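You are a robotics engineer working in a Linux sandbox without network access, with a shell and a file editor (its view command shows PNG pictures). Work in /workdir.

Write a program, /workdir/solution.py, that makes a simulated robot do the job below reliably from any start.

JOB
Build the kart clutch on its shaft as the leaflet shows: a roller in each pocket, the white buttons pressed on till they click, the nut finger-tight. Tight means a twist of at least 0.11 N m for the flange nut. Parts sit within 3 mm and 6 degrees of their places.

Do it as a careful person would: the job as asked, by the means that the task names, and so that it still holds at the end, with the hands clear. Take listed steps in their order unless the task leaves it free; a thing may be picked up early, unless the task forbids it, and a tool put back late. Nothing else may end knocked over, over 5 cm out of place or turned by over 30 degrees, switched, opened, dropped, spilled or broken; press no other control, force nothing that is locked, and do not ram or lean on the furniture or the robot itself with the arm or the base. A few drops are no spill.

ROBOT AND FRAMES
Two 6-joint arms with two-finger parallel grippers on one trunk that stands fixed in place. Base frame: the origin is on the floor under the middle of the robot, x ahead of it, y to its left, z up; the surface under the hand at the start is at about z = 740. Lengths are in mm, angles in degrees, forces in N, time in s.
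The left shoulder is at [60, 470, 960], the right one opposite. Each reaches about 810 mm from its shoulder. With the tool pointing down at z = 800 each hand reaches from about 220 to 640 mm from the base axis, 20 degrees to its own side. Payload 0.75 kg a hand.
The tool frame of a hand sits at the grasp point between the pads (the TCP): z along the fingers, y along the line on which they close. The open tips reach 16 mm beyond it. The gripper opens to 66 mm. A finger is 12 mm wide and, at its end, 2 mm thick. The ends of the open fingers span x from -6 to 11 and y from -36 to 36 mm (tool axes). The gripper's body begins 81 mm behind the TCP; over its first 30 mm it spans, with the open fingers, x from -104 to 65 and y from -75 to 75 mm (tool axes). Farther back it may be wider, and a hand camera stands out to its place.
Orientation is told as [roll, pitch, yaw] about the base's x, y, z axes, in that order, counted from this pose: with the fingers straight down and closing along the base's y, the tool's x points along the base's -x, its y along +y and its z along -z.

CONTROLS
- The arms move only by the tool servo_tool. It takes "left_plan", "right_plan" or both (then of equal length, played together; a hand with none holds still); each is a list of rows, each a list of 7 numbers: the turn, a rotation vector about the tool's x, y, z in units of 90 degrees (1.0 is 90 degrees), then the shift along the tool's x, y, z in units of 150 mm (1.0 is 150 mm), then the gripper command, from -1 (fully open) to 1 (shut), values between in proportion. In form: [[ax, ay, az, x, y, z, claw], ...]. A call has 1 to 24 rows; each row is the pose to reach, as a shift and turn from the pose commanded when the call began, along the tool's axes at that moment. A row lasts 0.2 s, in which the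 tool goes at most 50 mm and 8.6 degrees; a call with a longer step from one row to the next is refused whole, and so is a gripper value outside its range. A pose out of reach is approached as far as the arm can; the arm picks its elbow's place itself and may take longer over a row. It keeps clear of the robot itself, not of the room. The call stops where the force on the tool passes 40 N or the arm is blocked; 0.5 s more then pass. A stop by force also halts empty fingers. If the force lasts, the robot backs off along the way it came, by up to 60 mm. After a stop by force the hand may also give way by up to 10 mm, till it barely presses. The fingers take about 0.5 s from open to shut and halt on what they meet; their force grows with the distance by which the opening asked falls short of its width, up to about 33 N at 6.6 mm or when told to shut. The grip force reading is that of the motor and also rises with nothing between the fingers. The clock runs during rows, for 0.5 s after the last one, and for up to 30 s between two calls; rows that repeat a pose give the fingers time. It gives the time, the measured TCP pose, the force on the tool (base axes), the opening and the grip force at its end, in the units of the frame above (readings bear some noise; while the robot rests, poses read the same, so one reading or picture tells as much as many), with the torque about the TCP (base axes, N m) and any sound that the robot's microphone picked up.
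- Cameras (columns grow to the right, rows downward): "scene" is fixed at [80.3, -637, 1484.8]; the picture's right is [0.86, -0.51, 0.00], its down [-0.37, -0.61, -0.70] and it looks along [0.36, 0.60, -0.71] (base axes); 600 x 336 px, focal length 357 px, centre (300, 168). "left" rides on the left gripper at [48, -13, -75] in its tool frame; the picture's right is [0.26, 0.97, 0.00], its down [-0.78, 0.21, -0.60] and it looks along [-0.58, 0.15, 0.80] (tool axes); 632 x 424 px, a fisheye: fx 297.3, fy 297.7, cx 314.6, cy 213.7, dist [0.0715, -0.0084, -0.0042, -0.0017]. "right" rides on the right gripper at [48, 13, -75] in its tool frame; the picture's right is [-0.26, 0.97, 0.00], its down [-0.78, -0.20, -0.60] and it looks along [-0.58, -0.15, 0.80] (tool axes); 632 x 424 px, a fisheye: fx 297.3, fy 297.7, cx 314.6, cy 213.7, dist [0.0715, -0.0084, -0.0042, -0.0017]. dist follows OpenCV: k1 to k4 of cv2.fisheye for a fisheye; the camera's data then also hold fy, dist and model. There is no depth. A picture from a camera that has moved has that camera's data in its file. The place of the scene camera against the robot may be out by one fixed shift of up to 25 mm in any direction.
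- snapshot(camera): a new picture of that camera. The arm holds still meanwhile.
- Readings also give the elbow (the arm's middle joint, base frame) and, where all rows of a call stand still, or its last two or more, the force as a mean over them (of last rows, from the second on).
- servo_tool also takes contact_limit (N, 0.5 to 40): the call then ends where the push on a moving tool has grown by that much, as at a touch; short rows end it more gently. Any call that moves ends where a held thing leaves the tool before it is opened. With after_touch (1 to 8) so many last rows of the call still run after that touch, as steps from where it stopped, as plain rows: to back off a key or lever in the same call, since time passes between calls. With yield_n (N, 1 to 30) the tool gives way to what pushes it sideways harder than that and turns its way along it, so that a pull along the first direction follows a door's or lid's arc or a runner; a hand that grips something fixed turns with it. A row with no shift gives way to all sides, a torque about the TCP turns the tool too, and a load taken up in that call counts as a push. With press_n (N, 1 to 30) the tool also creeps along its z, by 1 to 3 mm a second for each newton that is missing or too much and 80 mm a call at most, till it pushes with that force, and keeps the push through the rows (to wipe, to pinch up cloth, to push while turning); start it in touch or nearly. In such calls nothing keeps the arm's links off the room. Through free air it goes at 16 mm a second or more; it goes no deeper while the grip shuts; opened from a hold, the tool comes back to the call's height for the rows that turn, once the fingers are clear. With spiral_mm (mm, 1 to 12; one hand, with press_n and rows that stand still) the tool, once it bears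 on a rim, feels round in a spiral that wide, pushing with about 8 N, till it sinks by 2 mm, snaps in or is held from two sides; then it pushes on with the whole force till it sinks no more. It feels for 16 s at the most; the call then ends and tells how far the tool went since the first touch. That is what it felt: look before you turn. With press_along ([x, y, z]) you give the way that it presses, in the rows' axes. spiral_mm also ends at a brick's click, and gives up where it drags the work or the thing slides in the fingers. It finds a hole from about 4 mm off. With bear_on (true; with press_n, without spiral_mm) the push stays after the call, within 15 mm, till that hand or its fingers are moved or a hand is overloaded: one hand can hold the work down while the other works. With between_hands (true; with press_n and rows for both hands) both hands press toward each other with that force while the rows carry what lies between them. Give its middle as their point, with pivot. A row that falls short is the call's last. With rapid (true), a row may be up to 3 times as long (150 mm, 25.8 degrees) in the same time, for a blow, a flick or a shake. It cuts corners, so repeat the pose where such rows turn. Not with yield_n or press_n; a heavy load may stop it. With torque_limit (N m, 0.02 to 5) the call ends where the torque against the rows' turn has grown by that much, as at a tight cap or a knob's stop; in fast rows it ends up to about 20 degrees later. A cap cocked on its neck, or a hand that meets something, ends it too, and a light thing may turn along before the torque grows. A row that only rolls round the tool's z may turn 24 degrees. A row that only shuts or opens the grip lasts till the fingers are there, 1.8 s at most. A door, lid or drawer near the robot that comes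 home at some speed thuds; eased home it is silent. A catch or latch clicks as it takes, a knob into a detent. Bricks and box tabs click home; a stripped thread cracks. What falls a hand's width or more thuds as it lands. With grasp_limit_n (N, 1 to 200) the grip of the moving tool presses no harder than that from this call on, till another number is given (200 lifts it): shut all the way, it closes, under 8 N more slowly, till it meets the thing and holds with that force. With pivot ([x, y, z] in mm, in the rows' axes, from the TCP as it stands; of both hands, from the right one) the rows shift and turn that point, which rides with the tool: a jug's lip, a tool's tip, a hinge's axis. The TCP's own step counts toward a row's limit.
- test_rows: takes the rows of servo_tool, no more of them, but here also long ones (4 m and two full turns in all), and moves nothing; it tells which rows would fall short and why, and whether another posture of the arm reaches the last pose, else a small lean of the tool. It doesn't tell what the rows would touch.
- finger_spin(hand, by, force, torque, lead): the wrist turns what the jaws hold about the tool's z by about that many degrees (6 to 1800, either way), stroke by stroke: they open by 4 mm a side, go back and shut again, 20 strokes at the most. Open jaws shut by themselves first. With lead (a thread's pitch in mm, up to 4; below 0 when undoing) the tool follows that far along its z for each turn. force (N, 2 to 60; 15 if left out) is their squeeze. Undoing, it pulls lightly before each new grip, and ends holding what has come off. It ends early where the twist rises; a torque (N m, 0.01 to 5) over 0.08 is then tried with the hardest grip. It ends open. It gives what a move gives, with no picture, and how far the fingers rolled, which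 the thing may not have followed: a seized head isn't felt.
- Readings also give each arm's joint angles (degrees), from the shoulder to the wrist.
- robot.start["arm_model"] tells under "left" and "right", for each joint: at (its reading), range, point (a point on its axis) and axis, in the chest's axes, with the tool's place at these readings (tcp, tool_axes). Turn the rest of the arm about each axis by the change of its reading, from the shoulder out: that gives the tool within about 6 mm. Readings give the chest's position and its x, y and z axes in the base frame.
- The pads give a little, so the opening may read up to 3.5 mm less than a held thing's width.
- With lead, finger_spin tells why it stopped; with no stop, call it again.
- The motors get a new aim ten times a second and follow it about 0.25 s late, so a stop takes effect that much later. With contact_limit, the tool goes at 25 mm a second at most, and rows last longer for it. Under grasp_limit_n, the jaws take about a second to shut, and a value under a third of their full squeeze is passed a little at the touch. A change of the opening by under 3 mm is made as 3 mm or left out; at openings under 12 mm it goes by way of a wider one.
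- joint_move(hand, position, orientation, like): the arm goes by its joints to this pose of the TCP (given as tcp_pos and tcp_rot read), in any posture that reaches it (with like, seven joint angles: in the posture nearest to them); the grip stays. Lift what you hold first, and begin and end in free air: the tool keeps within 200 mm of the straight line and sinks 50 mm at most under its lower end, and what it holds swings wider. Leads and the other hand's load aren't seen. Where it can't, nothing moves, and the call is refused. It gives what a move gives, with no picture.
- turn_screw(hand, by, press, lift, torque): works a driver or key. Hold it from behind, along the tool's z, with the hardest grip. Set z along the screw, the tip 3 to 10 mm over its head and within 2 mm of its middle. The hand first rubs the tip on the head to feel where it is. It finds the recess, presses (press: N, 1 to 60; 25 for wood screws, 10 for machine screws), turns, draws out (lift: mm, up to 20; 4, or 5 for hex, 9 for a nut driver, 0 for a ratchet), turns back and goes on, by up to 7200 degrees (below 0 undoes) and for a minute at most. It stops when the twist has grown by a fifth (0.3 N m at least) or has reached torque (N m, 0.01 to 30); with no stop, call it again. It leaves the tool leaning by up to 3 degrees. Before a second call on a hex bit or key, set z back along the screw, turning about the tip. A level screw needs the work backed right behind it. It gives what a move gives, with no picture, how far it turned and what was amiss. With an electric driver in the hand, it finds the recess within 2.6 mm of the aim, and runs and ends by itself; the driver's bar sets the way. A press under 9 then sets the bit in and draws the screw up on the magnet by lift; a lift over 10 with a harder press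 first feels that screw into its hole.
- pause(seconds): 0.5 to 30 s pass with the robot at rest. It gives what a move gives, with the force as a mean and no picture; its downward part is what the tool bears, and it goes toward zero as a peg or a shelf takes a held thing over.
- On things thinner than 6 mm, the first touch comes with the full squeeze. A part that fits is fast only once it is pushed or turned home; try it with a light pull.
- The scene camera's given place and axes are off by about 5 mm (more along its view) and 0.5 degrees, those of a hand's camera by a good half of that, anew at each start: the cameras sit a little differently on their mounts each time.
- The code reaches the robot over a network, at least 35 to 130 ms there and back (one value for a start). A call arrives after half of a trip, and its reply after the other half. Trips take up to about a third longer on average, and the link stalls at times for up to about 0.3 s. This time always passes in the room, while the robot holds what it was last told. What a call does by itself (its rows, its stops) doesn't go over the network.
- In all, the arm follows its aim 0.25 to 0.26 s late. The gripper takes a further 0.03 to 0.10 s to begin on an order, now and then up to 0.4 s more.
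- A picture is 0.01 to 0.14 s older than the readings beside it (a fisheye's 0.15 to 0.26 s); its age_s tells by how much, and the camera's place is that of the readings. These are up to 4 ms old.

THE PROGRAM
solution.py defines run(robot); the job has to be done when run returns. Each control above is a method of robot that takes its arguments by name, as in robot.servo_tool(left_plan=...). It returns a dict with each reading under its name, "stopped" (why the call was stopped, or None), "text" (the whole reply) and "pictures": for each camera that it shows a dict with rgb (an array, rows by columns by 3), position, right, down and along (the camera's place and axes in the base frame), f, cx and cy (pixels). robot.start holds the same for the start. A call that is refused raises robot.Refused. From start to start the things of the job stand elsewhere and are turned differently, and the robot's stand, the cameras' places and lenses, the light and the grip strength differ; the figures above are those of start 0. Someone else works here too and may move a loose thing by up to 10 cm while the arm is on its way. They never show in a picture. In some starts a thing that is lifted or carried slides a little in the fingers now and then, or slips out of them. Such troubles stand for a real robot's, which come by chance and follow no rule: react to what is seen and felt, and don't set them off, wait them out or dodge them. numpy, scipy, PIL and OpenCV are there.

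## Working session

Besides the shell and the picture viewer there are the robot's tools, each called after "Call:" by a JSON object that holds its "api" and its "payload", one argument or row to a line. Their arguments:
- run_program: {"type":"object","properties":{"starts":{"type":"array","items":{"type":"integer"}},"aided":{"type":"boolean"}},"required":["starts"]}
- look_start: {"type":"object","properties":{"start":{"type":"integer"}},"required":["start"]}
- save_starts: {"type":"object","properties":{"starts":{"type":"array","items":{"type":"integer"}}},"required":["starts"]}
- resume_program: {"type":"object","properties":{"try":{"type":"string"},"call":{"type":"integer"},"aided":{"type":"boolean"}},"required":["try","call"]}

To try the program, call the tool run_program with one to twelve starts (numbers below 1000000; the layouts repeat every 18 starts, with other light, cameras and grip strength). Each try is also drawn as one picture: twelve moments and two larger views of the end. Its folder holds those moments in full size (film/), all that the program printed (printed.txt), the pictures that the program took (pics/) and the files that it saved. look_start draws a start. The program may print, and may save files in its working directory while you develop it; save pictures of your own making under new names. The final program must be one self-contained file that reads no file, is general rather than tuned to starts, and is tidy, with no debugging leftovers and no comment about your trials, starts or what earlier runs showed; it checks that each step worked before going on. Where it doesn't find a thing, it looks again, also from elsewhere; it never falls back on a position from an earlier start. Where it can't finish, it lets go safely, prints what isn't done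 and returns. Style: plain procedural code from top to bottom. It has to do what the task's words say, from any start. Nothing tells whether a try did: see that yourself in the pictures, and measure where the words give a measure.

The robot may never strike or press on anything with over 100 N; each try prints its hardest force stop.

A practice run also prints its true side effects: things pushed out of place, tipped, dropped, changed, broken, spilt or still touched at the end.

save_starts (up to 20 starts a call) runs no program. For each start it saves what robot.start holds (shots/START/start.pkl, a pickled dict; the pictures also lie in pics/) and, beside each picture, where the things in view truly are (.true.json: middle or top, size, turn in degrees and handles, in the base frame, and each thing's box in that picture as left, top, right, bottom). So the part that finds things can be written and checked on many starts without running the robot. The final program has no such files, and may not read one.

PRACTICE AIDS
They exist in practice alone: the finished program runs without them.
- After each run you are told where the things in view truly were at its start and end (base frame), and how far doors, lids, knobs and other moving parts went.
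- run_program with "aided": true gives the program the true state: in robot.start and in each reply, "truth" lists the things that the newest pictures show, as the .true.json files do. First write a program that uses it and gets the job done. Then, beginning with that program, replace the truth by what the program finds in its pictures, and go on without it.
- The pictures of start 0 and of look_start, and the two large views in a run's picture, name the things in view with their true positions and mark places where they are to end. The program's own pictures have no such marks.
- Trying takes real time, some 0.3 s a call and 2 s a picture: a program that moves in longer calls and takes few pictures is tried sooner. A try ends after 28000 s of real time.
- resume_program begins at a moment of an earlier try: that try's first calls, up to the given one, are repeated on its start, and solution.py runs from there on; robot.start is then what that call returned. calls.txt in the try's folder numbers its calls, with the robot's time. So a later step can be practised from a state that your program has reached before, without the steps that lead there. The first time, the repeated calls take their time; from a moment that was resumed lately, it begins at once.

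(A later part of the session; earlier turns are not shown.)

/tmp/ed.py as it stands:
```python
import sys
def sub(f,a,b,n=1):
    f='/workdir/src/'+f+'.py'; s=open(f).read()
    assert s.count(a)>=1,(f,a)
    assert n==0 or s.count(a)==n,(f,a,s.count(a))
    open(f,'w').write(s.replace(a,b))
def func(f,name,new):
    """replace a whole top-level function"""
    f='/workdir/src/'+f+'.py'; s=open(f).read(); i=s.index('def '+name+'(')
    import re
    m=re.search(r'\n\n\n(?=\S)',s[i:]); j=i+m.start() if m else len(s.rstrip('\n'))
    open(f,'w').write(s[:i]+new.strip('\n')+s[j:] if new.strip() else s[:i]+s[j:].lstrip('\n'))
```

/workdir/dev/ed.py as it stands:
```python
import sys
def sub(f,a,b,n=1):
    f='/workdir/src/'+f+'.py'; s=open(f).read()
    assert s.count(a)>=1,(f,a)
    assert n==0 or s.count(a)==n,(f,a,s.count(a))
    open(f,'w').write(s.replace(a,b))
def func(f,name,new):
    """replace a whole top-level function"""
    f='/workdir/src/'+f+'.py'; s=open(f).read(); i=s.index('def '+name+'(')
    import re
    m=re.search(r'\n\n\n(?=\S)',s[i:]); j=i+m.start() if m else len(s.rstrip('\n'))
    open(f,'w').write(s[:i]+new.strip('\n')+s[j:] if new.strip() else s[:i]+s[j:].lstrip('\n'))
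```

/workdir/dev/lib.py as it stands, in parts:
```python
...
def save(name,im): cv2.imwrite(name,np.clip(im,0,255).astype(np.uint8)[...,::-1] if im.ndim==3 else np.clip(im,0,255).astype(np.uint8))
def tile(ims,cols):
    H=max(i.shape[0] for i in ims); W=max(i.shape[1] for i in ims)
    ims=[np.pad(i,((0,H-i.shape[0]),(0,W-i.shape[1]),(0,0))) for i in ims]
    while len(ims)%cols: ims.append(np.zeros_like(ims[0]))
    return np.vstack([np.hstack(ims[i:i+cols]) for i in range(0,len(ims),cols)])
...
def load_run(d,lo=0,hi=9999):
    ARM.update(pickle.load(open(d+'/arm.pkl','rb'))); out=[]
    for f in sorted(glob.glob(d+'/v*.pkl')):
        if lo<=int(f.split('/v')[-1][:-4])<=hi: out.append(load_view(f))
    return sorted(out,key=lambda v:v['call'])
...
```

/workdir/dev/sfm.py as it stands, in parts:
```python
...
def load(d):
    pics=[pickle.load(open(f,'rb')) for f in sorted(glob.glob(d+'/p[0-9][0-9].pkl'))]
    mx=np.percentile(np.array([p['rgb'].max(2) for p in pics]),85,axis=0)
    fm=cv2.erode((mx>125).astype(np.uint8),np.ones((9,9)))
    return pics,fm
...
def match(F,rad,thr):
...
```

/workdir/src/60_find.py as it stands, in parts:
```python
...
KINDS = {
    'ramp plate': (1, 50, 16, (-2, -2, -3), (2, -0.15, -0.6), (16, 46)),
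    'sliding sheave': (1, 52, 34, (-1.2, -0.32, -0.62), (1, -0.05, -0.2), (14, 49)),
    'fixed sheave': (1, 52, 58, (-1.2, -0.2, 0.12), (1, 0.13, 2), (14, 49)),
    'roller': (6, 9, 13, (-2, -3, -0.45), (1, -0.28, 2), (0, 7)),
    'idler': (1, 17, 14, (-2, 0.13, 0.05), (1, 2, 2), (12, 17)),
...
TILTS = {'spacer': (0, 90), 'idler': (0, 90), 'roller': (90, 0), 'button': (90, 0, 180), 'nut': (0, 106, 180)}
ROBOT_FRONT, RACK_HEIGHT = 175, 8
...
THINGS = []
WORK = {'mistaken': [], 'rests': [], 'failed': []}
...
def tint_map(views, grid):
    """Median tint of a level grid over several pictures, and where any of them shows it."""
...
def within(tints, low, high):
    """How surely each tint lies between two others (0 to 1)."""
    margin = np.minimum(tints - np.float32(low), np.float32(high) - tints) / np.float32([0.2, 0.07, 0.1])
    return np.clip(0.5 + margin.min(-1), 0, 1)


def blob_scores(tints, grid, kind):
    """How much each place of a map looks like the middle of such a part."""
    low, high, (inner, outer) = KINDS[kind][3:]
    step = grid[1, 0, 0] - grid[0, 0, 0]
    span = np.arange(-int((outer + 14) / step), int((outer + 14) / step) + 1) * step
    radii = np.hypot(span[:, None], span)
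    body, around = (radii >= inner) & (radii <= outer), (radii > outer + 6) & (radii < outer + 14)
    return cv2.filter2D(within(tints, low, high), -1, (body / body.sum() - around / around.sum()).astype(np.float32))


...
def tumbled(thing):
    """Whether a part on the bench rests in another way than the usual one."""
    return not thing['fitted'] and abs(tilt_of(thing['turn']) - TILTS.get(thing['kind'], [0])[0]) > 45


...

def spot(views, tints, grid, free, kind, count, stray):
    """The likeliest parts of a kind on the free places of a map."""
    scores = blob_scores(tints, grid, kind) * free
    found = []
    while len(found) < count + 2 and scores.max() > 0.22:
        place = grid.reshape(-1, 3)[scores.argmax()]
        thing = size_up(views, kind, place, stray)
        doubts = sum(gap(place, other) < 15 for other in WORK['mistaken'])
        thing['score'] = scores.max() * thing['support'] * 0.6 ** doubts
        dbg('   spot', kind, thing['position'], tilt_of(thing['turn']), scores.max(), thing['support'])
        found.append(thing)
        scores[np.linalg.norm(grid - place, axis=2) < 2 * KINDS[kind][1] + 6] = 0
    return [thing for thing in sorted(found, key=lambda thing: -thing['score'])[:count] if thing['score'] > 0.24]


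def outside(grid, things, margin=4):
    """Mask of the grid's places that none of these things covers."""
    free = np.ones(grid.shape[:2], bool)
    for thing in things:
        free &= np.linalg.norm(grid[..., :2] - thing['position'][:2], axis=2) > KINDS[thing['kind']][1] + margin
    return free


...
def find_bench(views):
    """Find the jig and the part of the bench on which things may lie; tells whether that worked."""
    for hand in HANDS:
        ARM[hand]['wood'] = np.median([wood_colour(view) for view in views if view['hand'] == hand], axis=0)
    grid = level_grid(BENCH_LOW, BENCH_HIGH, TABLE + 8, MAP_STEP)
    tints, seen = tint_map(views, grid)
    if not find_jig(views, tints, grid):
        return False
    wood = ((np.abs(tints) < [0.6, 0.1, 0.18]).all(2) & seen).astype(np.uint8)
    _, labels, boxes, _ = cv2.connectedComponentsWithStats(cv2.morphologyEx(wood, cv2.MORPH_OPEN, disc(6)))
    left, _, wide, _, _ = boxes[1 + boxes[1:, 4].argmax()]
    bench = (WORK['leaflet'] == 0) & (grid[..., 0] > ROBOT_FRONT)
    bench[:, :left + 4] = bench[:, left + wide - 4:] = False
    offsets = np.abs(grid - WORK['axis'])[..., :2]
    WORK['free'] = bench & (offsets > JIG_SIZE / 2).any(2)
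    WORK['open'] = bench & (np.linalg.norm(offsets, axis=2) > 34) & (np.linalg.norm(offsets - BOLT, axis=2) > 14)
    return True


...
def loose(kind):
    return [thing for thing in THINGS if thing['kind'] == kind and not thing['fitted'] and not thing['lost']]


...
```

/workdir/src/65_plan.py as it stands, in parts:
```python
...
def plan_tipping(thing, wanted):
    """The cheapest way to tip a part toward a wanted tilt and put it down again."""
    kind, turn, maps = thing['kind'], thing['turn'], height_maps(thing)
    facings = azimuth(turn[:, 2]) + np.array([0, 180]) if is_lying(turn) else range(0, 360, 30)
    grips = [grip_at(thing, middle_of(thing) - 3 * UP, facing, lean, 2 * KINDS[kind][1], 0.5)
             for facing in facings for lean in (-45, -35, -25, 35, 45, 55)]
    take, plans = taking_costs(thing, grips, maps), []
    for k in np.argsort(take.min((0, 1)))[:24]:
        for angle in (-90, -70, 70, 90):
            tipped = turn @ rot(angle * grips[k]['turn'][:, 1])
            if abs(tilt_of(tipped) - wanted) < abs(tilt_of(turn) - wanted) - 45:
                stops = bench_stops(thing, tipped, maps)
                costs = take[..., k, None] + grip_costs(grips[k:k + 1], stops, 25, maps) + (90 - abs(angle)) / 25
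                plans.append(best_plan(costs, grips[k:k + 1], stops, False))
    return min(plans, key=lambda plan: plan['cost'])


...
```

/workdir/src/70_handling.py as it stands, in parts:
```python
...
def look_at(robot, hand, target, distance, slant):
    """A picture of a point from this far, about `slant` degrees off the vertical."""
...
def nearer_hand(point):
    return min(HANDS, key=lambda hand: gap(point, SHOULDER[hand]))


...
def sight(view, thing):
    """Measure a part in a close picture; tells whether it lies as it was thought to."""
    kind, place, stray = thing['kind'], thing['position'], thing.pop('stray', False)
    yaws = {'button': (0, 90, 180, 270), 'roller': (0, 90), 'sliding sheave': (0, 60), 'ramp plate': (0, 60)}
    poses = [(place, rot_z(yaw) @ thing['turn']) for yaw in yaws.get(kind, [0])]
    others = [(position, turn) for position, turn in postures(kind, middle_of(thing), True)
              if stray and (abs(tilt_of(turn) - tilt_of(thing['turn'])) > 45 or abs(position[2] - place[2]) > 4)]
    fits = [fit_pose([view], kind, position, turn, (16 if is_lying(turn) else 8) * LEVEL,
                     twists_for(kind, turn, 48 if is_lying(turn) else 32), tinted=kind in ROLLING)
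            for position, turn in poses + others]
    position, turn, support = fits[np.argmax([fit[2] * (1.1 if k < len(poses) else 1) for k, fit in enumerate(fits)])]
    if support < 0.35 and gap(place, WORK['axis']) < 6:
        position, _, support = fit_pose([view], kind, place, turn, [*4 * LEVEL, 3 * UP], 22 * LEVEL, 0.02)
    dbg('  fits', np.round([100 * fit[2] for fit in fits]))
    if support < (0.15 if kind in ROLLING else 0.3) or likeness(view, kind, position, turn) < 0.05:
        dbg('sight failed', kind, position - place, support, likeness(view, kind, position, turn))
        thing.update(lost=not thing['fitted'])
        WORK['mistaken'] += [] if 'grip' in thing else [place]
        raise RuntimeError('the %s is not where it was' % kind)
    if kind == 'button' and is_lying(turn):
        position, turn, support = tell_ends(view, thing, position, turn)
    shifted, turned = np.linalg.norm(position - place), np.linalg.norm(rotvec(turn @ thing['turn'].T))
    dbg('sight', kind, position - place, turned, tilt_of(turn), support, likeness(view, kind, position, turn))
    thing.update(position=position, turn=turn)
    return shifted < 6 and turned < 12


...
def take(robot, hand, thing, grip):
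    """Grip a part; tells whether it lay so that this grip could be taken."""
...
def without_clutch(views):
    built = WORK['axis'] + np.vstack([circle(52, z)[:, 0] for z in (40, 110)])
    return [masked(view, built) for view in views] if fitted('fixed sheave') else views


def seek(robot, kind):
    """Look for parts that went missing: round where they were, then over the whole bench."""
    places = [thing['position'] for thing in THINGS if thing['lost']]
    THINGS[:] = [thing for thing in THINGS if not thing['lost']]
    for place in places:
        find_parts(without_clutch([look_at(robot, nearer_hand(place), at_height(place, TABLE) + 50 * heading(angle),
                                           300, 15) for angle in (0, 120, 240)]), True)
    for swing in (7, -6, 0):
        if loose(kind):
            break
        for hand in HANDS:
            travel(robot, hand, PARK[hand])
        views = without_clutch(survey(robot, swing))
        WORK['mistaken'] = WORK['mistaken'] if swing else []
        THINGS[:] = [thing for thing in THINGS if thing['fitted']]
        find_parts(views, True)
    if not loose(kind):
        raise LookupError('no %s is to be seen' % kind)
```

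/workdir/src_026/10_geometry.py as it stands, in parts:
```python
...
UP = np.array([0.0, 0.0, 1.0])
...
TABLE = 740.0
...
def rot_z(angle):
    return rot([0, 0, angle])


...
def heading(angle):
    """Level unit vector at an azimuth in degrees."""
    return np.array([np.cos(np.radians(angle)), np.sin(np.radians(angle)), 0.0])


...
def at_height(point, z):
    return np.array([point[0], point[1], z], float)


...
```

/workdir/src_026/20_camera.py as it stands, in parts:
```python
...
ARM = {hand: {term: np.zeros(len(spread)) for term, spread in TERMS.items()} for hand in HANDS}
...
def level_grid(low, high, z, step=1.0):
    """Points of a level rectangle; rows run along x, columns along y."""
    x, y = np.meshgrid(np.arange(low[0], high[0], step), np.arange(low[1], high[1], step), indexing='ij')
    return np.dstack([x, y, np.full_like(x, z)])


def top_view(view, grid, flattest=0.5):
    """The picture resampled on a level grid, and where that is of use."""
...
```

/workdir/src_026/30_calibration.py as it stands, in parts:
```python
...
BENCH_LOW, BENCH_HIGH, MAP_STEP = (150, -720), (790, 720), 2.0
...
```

Call:
{"api": "run_program", "payload": {
  "starts": [5,20,9,13],
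  "aided": true
}}

```text
start 5: the program ran to its end; ended at 991 s after 449 calls; force stops 0; side effects: none; picture: runs/027_start5/film.png
truly, at the start (base frame, mm): shaft spacer middle [449.0, -14.0, 745.0], turned -79.0 degrees; fixed sheave middle [312.0, 64.0, 769.0], turned 73.0 degrees; idler bushing middle [557.0, -46.0, 747.0], turned 119.0 degrees; sliding sheave middle [462.0, 234.0, 756.0], turned -86.0 degrees; roller weight middle [469.0, -338.0, 757.0], turned 24.0 degrees; roller weight middle [486.0, -376.0, 757.0], turned 24.0 degrees; roller weight middle [503.0, -414.0, 757.0], turned 24.0 degrees; roller weight middle [515.0, -317.0, 757.0], turned 24.0 degrees; roller weight middle [532.0, -356.0, 757.0], turned 24.0 degrees; roller weight middle [549.0, -394.0, 757.0], turned 24.0 degrees; ramp plate middle [426.0, -579.0, 748.0], turned 147.0 degrees; thick washer middle [308.0, -238.0, 742.0], turned -34.0 degrees; slide button middle [394.0, -342.0, 746.0], turned -58.0 degrees; slide button middle [544.0, -569.0, 746.0], turned -101.0 degrees; slide button middle [612.0, -294.0, 746.0], turned 42.0 degrees; flange nut middle [574.0, -168.0, 747.0], turned -154.0 degrees
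truly, at the end (base frame, mm): shaft spacer middle [427.0, -5.0, 745.0], turned -78.0 degrees; fixed sheave middle [312.0, 64.0, 769.0], turned 73.0 degrees; idler bushing middle [223.0, -319.0, 757.0], turned -34.0 degrees; sliding sheave middle [462.0, 234.0, 756.0], turned -86.0 degrees; roller weight middle [467.0, -339.0, 757.0], turned 25.0 degrees; roller weight middle [485.0, -377.0, 757.0], turned 25.0 degrees; roller weight middle [502.0, -416.0, 757.0], turned 25.0 degrees; roller weight middle [267.0, -123.0, 749.0], turned -152.0 degrees; roller weight middle [530.0, -356.0, 757.0], turned 25.0 degrees; roller weight middle [548.0, -395.0, 757.0], turned 25.0 degrees; ramp plate middle [426.0, -579.0, 748.0], turned 147.0 degrees; thick washer middle [308.0, -238.0, 742.0], turned -34.0 degrees; slide button middle [394.0, -342.0, 746.0], turned -58.0 degrees; slide button middle [267.0, -80.0, 746.0], turned 69.0 degrees; slide button middle [612.0, -294.0, 746.0], turned 42.0 degrees; flange nut middle [284.0, -420.0, 751.0], turned 148.0 degrees
calibration: 4002 marks, misfit 0.26 mm
TIPPED idler [90] [([263.0, -352.0, 757.0], 150.0, 90)]
setback no grip on the idler is within reach
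setback no grip on the idler is within reach
setback no grip on the idler is within reach
setback no grip on the idler is within reach
setback no grip on the idler is within reach
TIPPED roller [0] [([261.0, -360.0, 746.0], 162.0, 180)]
 RIGHTED 1 [ 272. -123.  749.] [([267.0, -123.0, 749.0], -152.0, 90)]
setback the nut slipped out of the fingers
TIPPED nut [106] [([578.0, -151.0, 747.0], -138.0, 0)]
 RIGHTED 0 [ 584. -151.  740.] [([578.0, -151.0, 747.0], -138.0, 0)]
TIPPED spacer [90] [([264.0, 160.0, 756.0], 149.0, 90)]
 RIGHTED 1 [433.  -5. 740.] [([427.0, -5.0, 745.0], -78.0, 0)]
setback the button slipped out of the fingers
TIPPED button [0] [([267.0, -80.0, 746.0], 69.0, 90)]
 RIGHTED 0 [273. -80. 746.] [([267.0, -80.0, 746.0], 69.0, 90)]
setback no grip on the nut is within reach
TIPPED nut [106, 180] [([314.0, -360.0, 751.0], -60.0, 105)]
setback the grip on the nut missed
setback the nut is not where it was
setback the nut slipped out of the fingers
setback no grip on the nut is within reach
setback no grip on the nut is within reach
not done: spacer, fixed sheave, idler, sliding sheave, roller, roller, roller, roller, roller, roller, button, button, button, ramp plate, washer, nut

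start 20: the program ran to its end; ended at 1242 s after 537 calls; force stops 0; side effects: none; picture: runs/027_start20/film.png
truly, at the start (base frame, mm): shaft spacer middle [556.0, -149.0, 745.0], turned 25.0 degrees; fixed sheave middle [426.0, 90.0, 769.0], turned 82.0 degrees; idler bushing middle [490.0, -14.0, 747.0], turned 47.0 degrees; sliding sheave middle [435.0, 268.0, 756.0], turned 165.0 degrees; roller weight middle [405.0, -250.0, 757.0], turned 7.0 degrees; roller weight middle [410.0, -292.0, 757.0], turned 7.0 degrees; roller weight middle [415.0, -334.0, 757.0], turned 7.0 degrees; roller weight middle [455.0, -244.0, 757.0], turned 7.0 degrees; roller weight middle [460.0, -286.0, 757.0], turned 7.0 degrees; roller weight middle [464.0, -328.0, 757.0], turned 7.0 degrees; ramp plate middle [299.0, -425.0, 748.0], turned -169.0 degrees; thick washer middle [587.0, -89.0, 742.0], turned 28.0 degrees; slide button middle [539.0, -229.0, 746.0], turned 59.0 degrees; slide button middle [521.0, -89.0, 746.0], turned -18.0 degrees; slide button middle [360.0, -73.0, 746.0], turned 83.0 degrees; flange nut middle [269.0, -214.0, 747.0], turned -142.0 degrees
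truly, at the end (base frame, mm): shaft spacer middle [557.0, -281.0, 756.0], turned -180.0 degrees; fixed sheave middle [426.0, 90.0, 769.0], turned 82.0 degrees; idler bushing middle [272.0, -81.0, 747.0], turned 14.0 degrees; sliding sheave middle [435.0, 268.0, 756.0], turned 165.0 degrees; roller weight middle [405.0, -250.0, 757.0], turned 7.0 degrees; roller weight middle [410.0, -292.0, 757.0], turned 7.0 degrees; roller weight middle [414.0, -334.0, 757.0], turned 7.0 degrees; roller weight middle [455.0, -244.0, 757.0], turned 7.0 degrees; roller weight middle [274.0, -4.0, 749.0], turned -150.0 degrees; roller weight middle [464.0, -328.0, 757.0], turned 7.0 degrees; ramp plate middle [299.0, -425.0, 748.0], turned -169.0 degrees; thick washer middle [587.0, -89.0, 742.0], turned 28.0 degrees; slide button middle [539.0, -229.0, 746.0], turned 59.0 degrees; slide button middle [521.0, -89.0, 746.0], turned -18.0 degrees; slide button middle [517.0, 357.0, 746.0], turned 179.0 degrees; flange nut middle [268.0, 75.0, 751.0], turned 26.0 degrees
calibration: 2956 marks, misfit 0.33 mm
TIPPED idler [90] [([272.0, -81.0, 757.0], 149.0, 90)]
 RIGHTED 1 [270. -80. 740.] [([272.0, -81.0, 747.0], 14.0, 0)]
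TIPPED roller [0] [([274.0, -323.0, 746.0], 146.0, 180)]
 RIGHTED 2 [272.  -3. 749.] [([274.0, -4.0, 749.0], -150.0, 90)]
TIPPED nut [106] [([268.0, 75.0, 751.0], 26.0, 105)]
setback no grip on the nut is within reach
 not found
TIPPED spacer [90] [([557.0, -281.0, 756.0], -180.0, 90)]
 not found
TIPPED button [0] [([274.0, 154.0, 750.0], -68.0, 0)]
 RIGHTED 1 [515. 359. 746.] [([517.0, 357.0, 746.0], 179.0, 90)]
setback no grip on the nut is within reach
TIPPED nut [106, 180] [([268.0, 75.0, 751.0], 26.0, 105)]
setback no grip on the nut is within reach
setback no grip on the nut is within reach
 not found
not done: spacer, fixed sheave, idler, sliding sheave, roller, roller, roller, roller, roller, roller, button, button, button, ramp plate, washer, nut

start 9: the program ran to its end; ended at 1026 s after 437 calls; force stops 0; side effects: none; picture: runs/027_start9/film.png
truly, at the start (base frame, mm): shaft spacer middle [358.0, -119.0, 745.0], turned 158.0 degrees; fixed sheave middle [559.0, 152.0, 769.0], turned -106.0 degrees; idler bushing middle [623.0, -194.0, 747.0], turned 179.0 degrees; sliding sheave middle [362.0, 349.0, 756.0], turned 77.0 degrees; roller weight middle [470.0, -246.0, 757.0], turned -12.0 degrees; roller weight middle [461.0, -287.0, 757.0], turned -12.0 degrees; roller weight middle [452.0, -328.0, 757.0], turned -12.0 degrees; roller weight middle [519.0, -256.0, 757.0], turned -12.0 degrees; roller weight middle [510.0, -297.0, 757.0], turned -12.0 degrees; roller weight middle [501.0, -338.0, 757.0], turned -12.0 degrees; ramp plate middle [639.0, -382.0, 748.0], turned 129.0 degrees; thick washer middle [464.0, 53.0, 742.0], turned -8.0 degrees; slide button middle [614.0, -113.0, 746.0], turned -62.0 degrees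; slide button middle [601.0, -64.0, 746.0], turned -29.0 degrees; slide button middle [325.0, -445.0, 746.0], turned 161.0 degrees; flange nut middle [463.0, -522.0, 747.0], turned -27.0 degrees
truly, at the end (base frame, mm): shaft spacer middle [264.0, -273.0, 756.0], turned 119.0 degrees; fixed sheave middle [559.0, 152.0, 769.0], turned -106.0 degrees; idler bushing middle [267.0, -360.0, 747.0], turned 20.0 degrees; sliding sheave middle [362.0, 349.0, 756.0], turned 77.0 degrees; roller weight middle [470.0, -246.0, 757.0], turned -12.0 degrees; roller weight middle [461.0, -287.0, 757.0], turned -12.0 degrees; roller weight middle [269.0, -125.0, 749.0], turned -151.0 degrees; roller weight middle [519.0, -256.0, 757.0], turned -12.0 degrees; roller weight middle [510.0, -297.0, 757.0], turned -12.0 degrees; roller weight middle [501.0, -338.0, 757.0], turned -12.0 degrees; ramp plate middle [639.0, -382.0, 748.0], turned 129.0 degrees; thick washer middle [464.0, 53.0, 742.0], turned -8.0 degrees; slide button middle [614.0, -113.0, 746.0], turned -62.0 degrees; slide button middle [601.0, -64.0, 746.0], turned -29.0 degrees; slide button middle [325.0, -445.0, 746.0], turned 161.0 degrees; flange nut middle [269.0, 1.0, 747.0], turned 175.0 degrees
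calibration: 2766 marks, misfit 0.28 mm
TIPPED idler [90] [([264.0, 38.0, 757.0], -150.0, 90)]
 RIGHTED 1 [ 269. -360.  740.] [([267.0, -360.0, 747.0], 20.0, 0)]
TIPPED roller [0] [([271.0, -120.0, 746.0], 144.0, 180)]
 RIGHTED 4 [ 271. -125.  749.] [([269.0, -125.0, 749.0], -151.0, 90)]
TIPPED nut [106] [([273.0, -280.0, 751.0], 65.0, 105)]
 RIGHTED 1 [272.   2. 740.] [([269.0, 1.0, 747.0], 175.0, 0)]
TIPPED spacer [90] [([264.0, -273.0, 756.0], 119.0, 90)]
CRASH LookupError('no spacer is to be seen')

start 13: the program ran to its end; ended at 1022 s after 427 calls; force stops 0; side effects: none; picture: runs/027_start13/film.png
truly, at the start (base frame, mm): shaft spacer middle [383.0, -50.0, 745.0], turned -70.0 degrees; fixed sheave middle [539.0, 327.0, 769.0], turned 23.0 degrees; idler bushing middle [366.0, 340.0, 747.0], turned -53.0 degrees; sliding sheave middle [412.0, 491.0, 756.0], turned 177.0 degrees; roller weight middle [474.0, -16.0, 757.0], turned -12.0 degrees; roller weight middle [465.0, -57.0, 757.0], turned -12.0 degrees; roller weight middle [456.0, -98.0, 757.0], turned -12.0 degrees; roller weight middle [522.0, -27.0, 757.0], turned -12.0 degrees; roller weight middle [513.0, -68.0, 757.0], turned -12.0 degrees; roller weight middle [504.0, -109.0, 757.0], turned -12.0 degrees; ramp plate middle [316.0, -269.0, 748.0], turned 56.0 degrees; thick washer middle [566.0, -183.0, 742.0], turned 30.0 degrees; slide button middle [413.0, -221.0, 746.0], turned -15.0 degrees; slide button middle [495.0, -172.0, 746.0], turned -52.0 degrees; slide button middle [594.0, 201.0, 746.0], turned -11.0 degrees; flange nut middle [566.0, 89.0, 747.0], turned 130.0 degrees
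truly, at the end (base frame, mm): shaft spacer middle [314.0, -120.0, 745.0], turned 81.0 degrees; fixed sheave middle [539.0, 327.0, 769.0], turned 23.0 degrees; idler bushing middle [286.0, -24.0, 747.0], turned -15.0 degrees; sliding sheave middle [412.0, 491.0, 756.0], turned 177.0 degrees; roller weight middle [274.0, -165.0, 749.0], turned 30.0 degrees; roller weight middle [464.0, -57.0, 757.0], turned -12.0 degrees; roller weight middle [455.0, -98.0, 757.0], turned -12.0 degrees; roller weight middle [522.0, -27.0, 757.0], turned -12.0 degrees; roller weight middle [513.0, -68.0, 757.0], turned -12.0 degrees; roller weight middle [504.0, -109.0, 757.0], turned -12.0 degrees; ramp plate middle [316.0, -269.0, 748.0], turned 56.0 degrees; thick washer middle [566.0, -183.0, 742.0], turned 30.0 degrees; slide button middle [353.0, -32.0, 746.0], turned 91.0 degrees; slide button middle [495.0, -172.0, 746.0], turned -52.0 degrees; slide button middle [594.0, 201.0, 746.0], turned -11.0 degrees; flange nut middle [273.0, 40.0, 747.0], turned -63.0 degrees
calibration: 3504 marks, misfit 0.27 mm
TIPPED idler [90] [([275.0, -43.0, 757.0], -30.0, 90)]
setback the idler slipped out of the fingers
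 RIGHTED 1 [282. -24. 740.] [([286.0, -24.0, 747.0], -15.0, 180)]
TIPPED roller [0] [([275.0, 38.0, 746.0], -164.0, 180)]
 RIGHTED 4 [ 270. -165.  749.] [([274.0, -165.0, 749.0], 30.0, 90)]
TIPPED nut [106] [([279.0, 45.0, 751.0], 102.0, 105)]
 RIGHTED 1 [270.  41. 740.] [([273.0, 41.0, 747.0], -49.0, 0)]
TIPPED spacer [90] [([354.0, -116.0, 756.0], 60.0, 90)]
 RIGHTED 1 [ 310. -120.  740.] [([314.0, -120.0, 745.0], 81.0, 0)]
TIPPED button [0] [([314.0, 77.0, 750.0], -75.0, 0)]
 RIGHTED 1 [351. -32. 746.] [([353.0, -32.0, 746.0], 91.0, 90)]
setback no grip on the nut is within reach
TIPPED nut [106, 180] [([275.0, 120.0, 751.0], 157.0, 105)]
 RIGHTED 1 [270.  40. 740.] [([273.0, 40.0, 747.0], -63.0, 0)]
not done: spacer, fixed sheave, idler, sliding sheave, roller, roller, roller, roller, roller, roller, button, button, button, ramp plate, washer, nut
```

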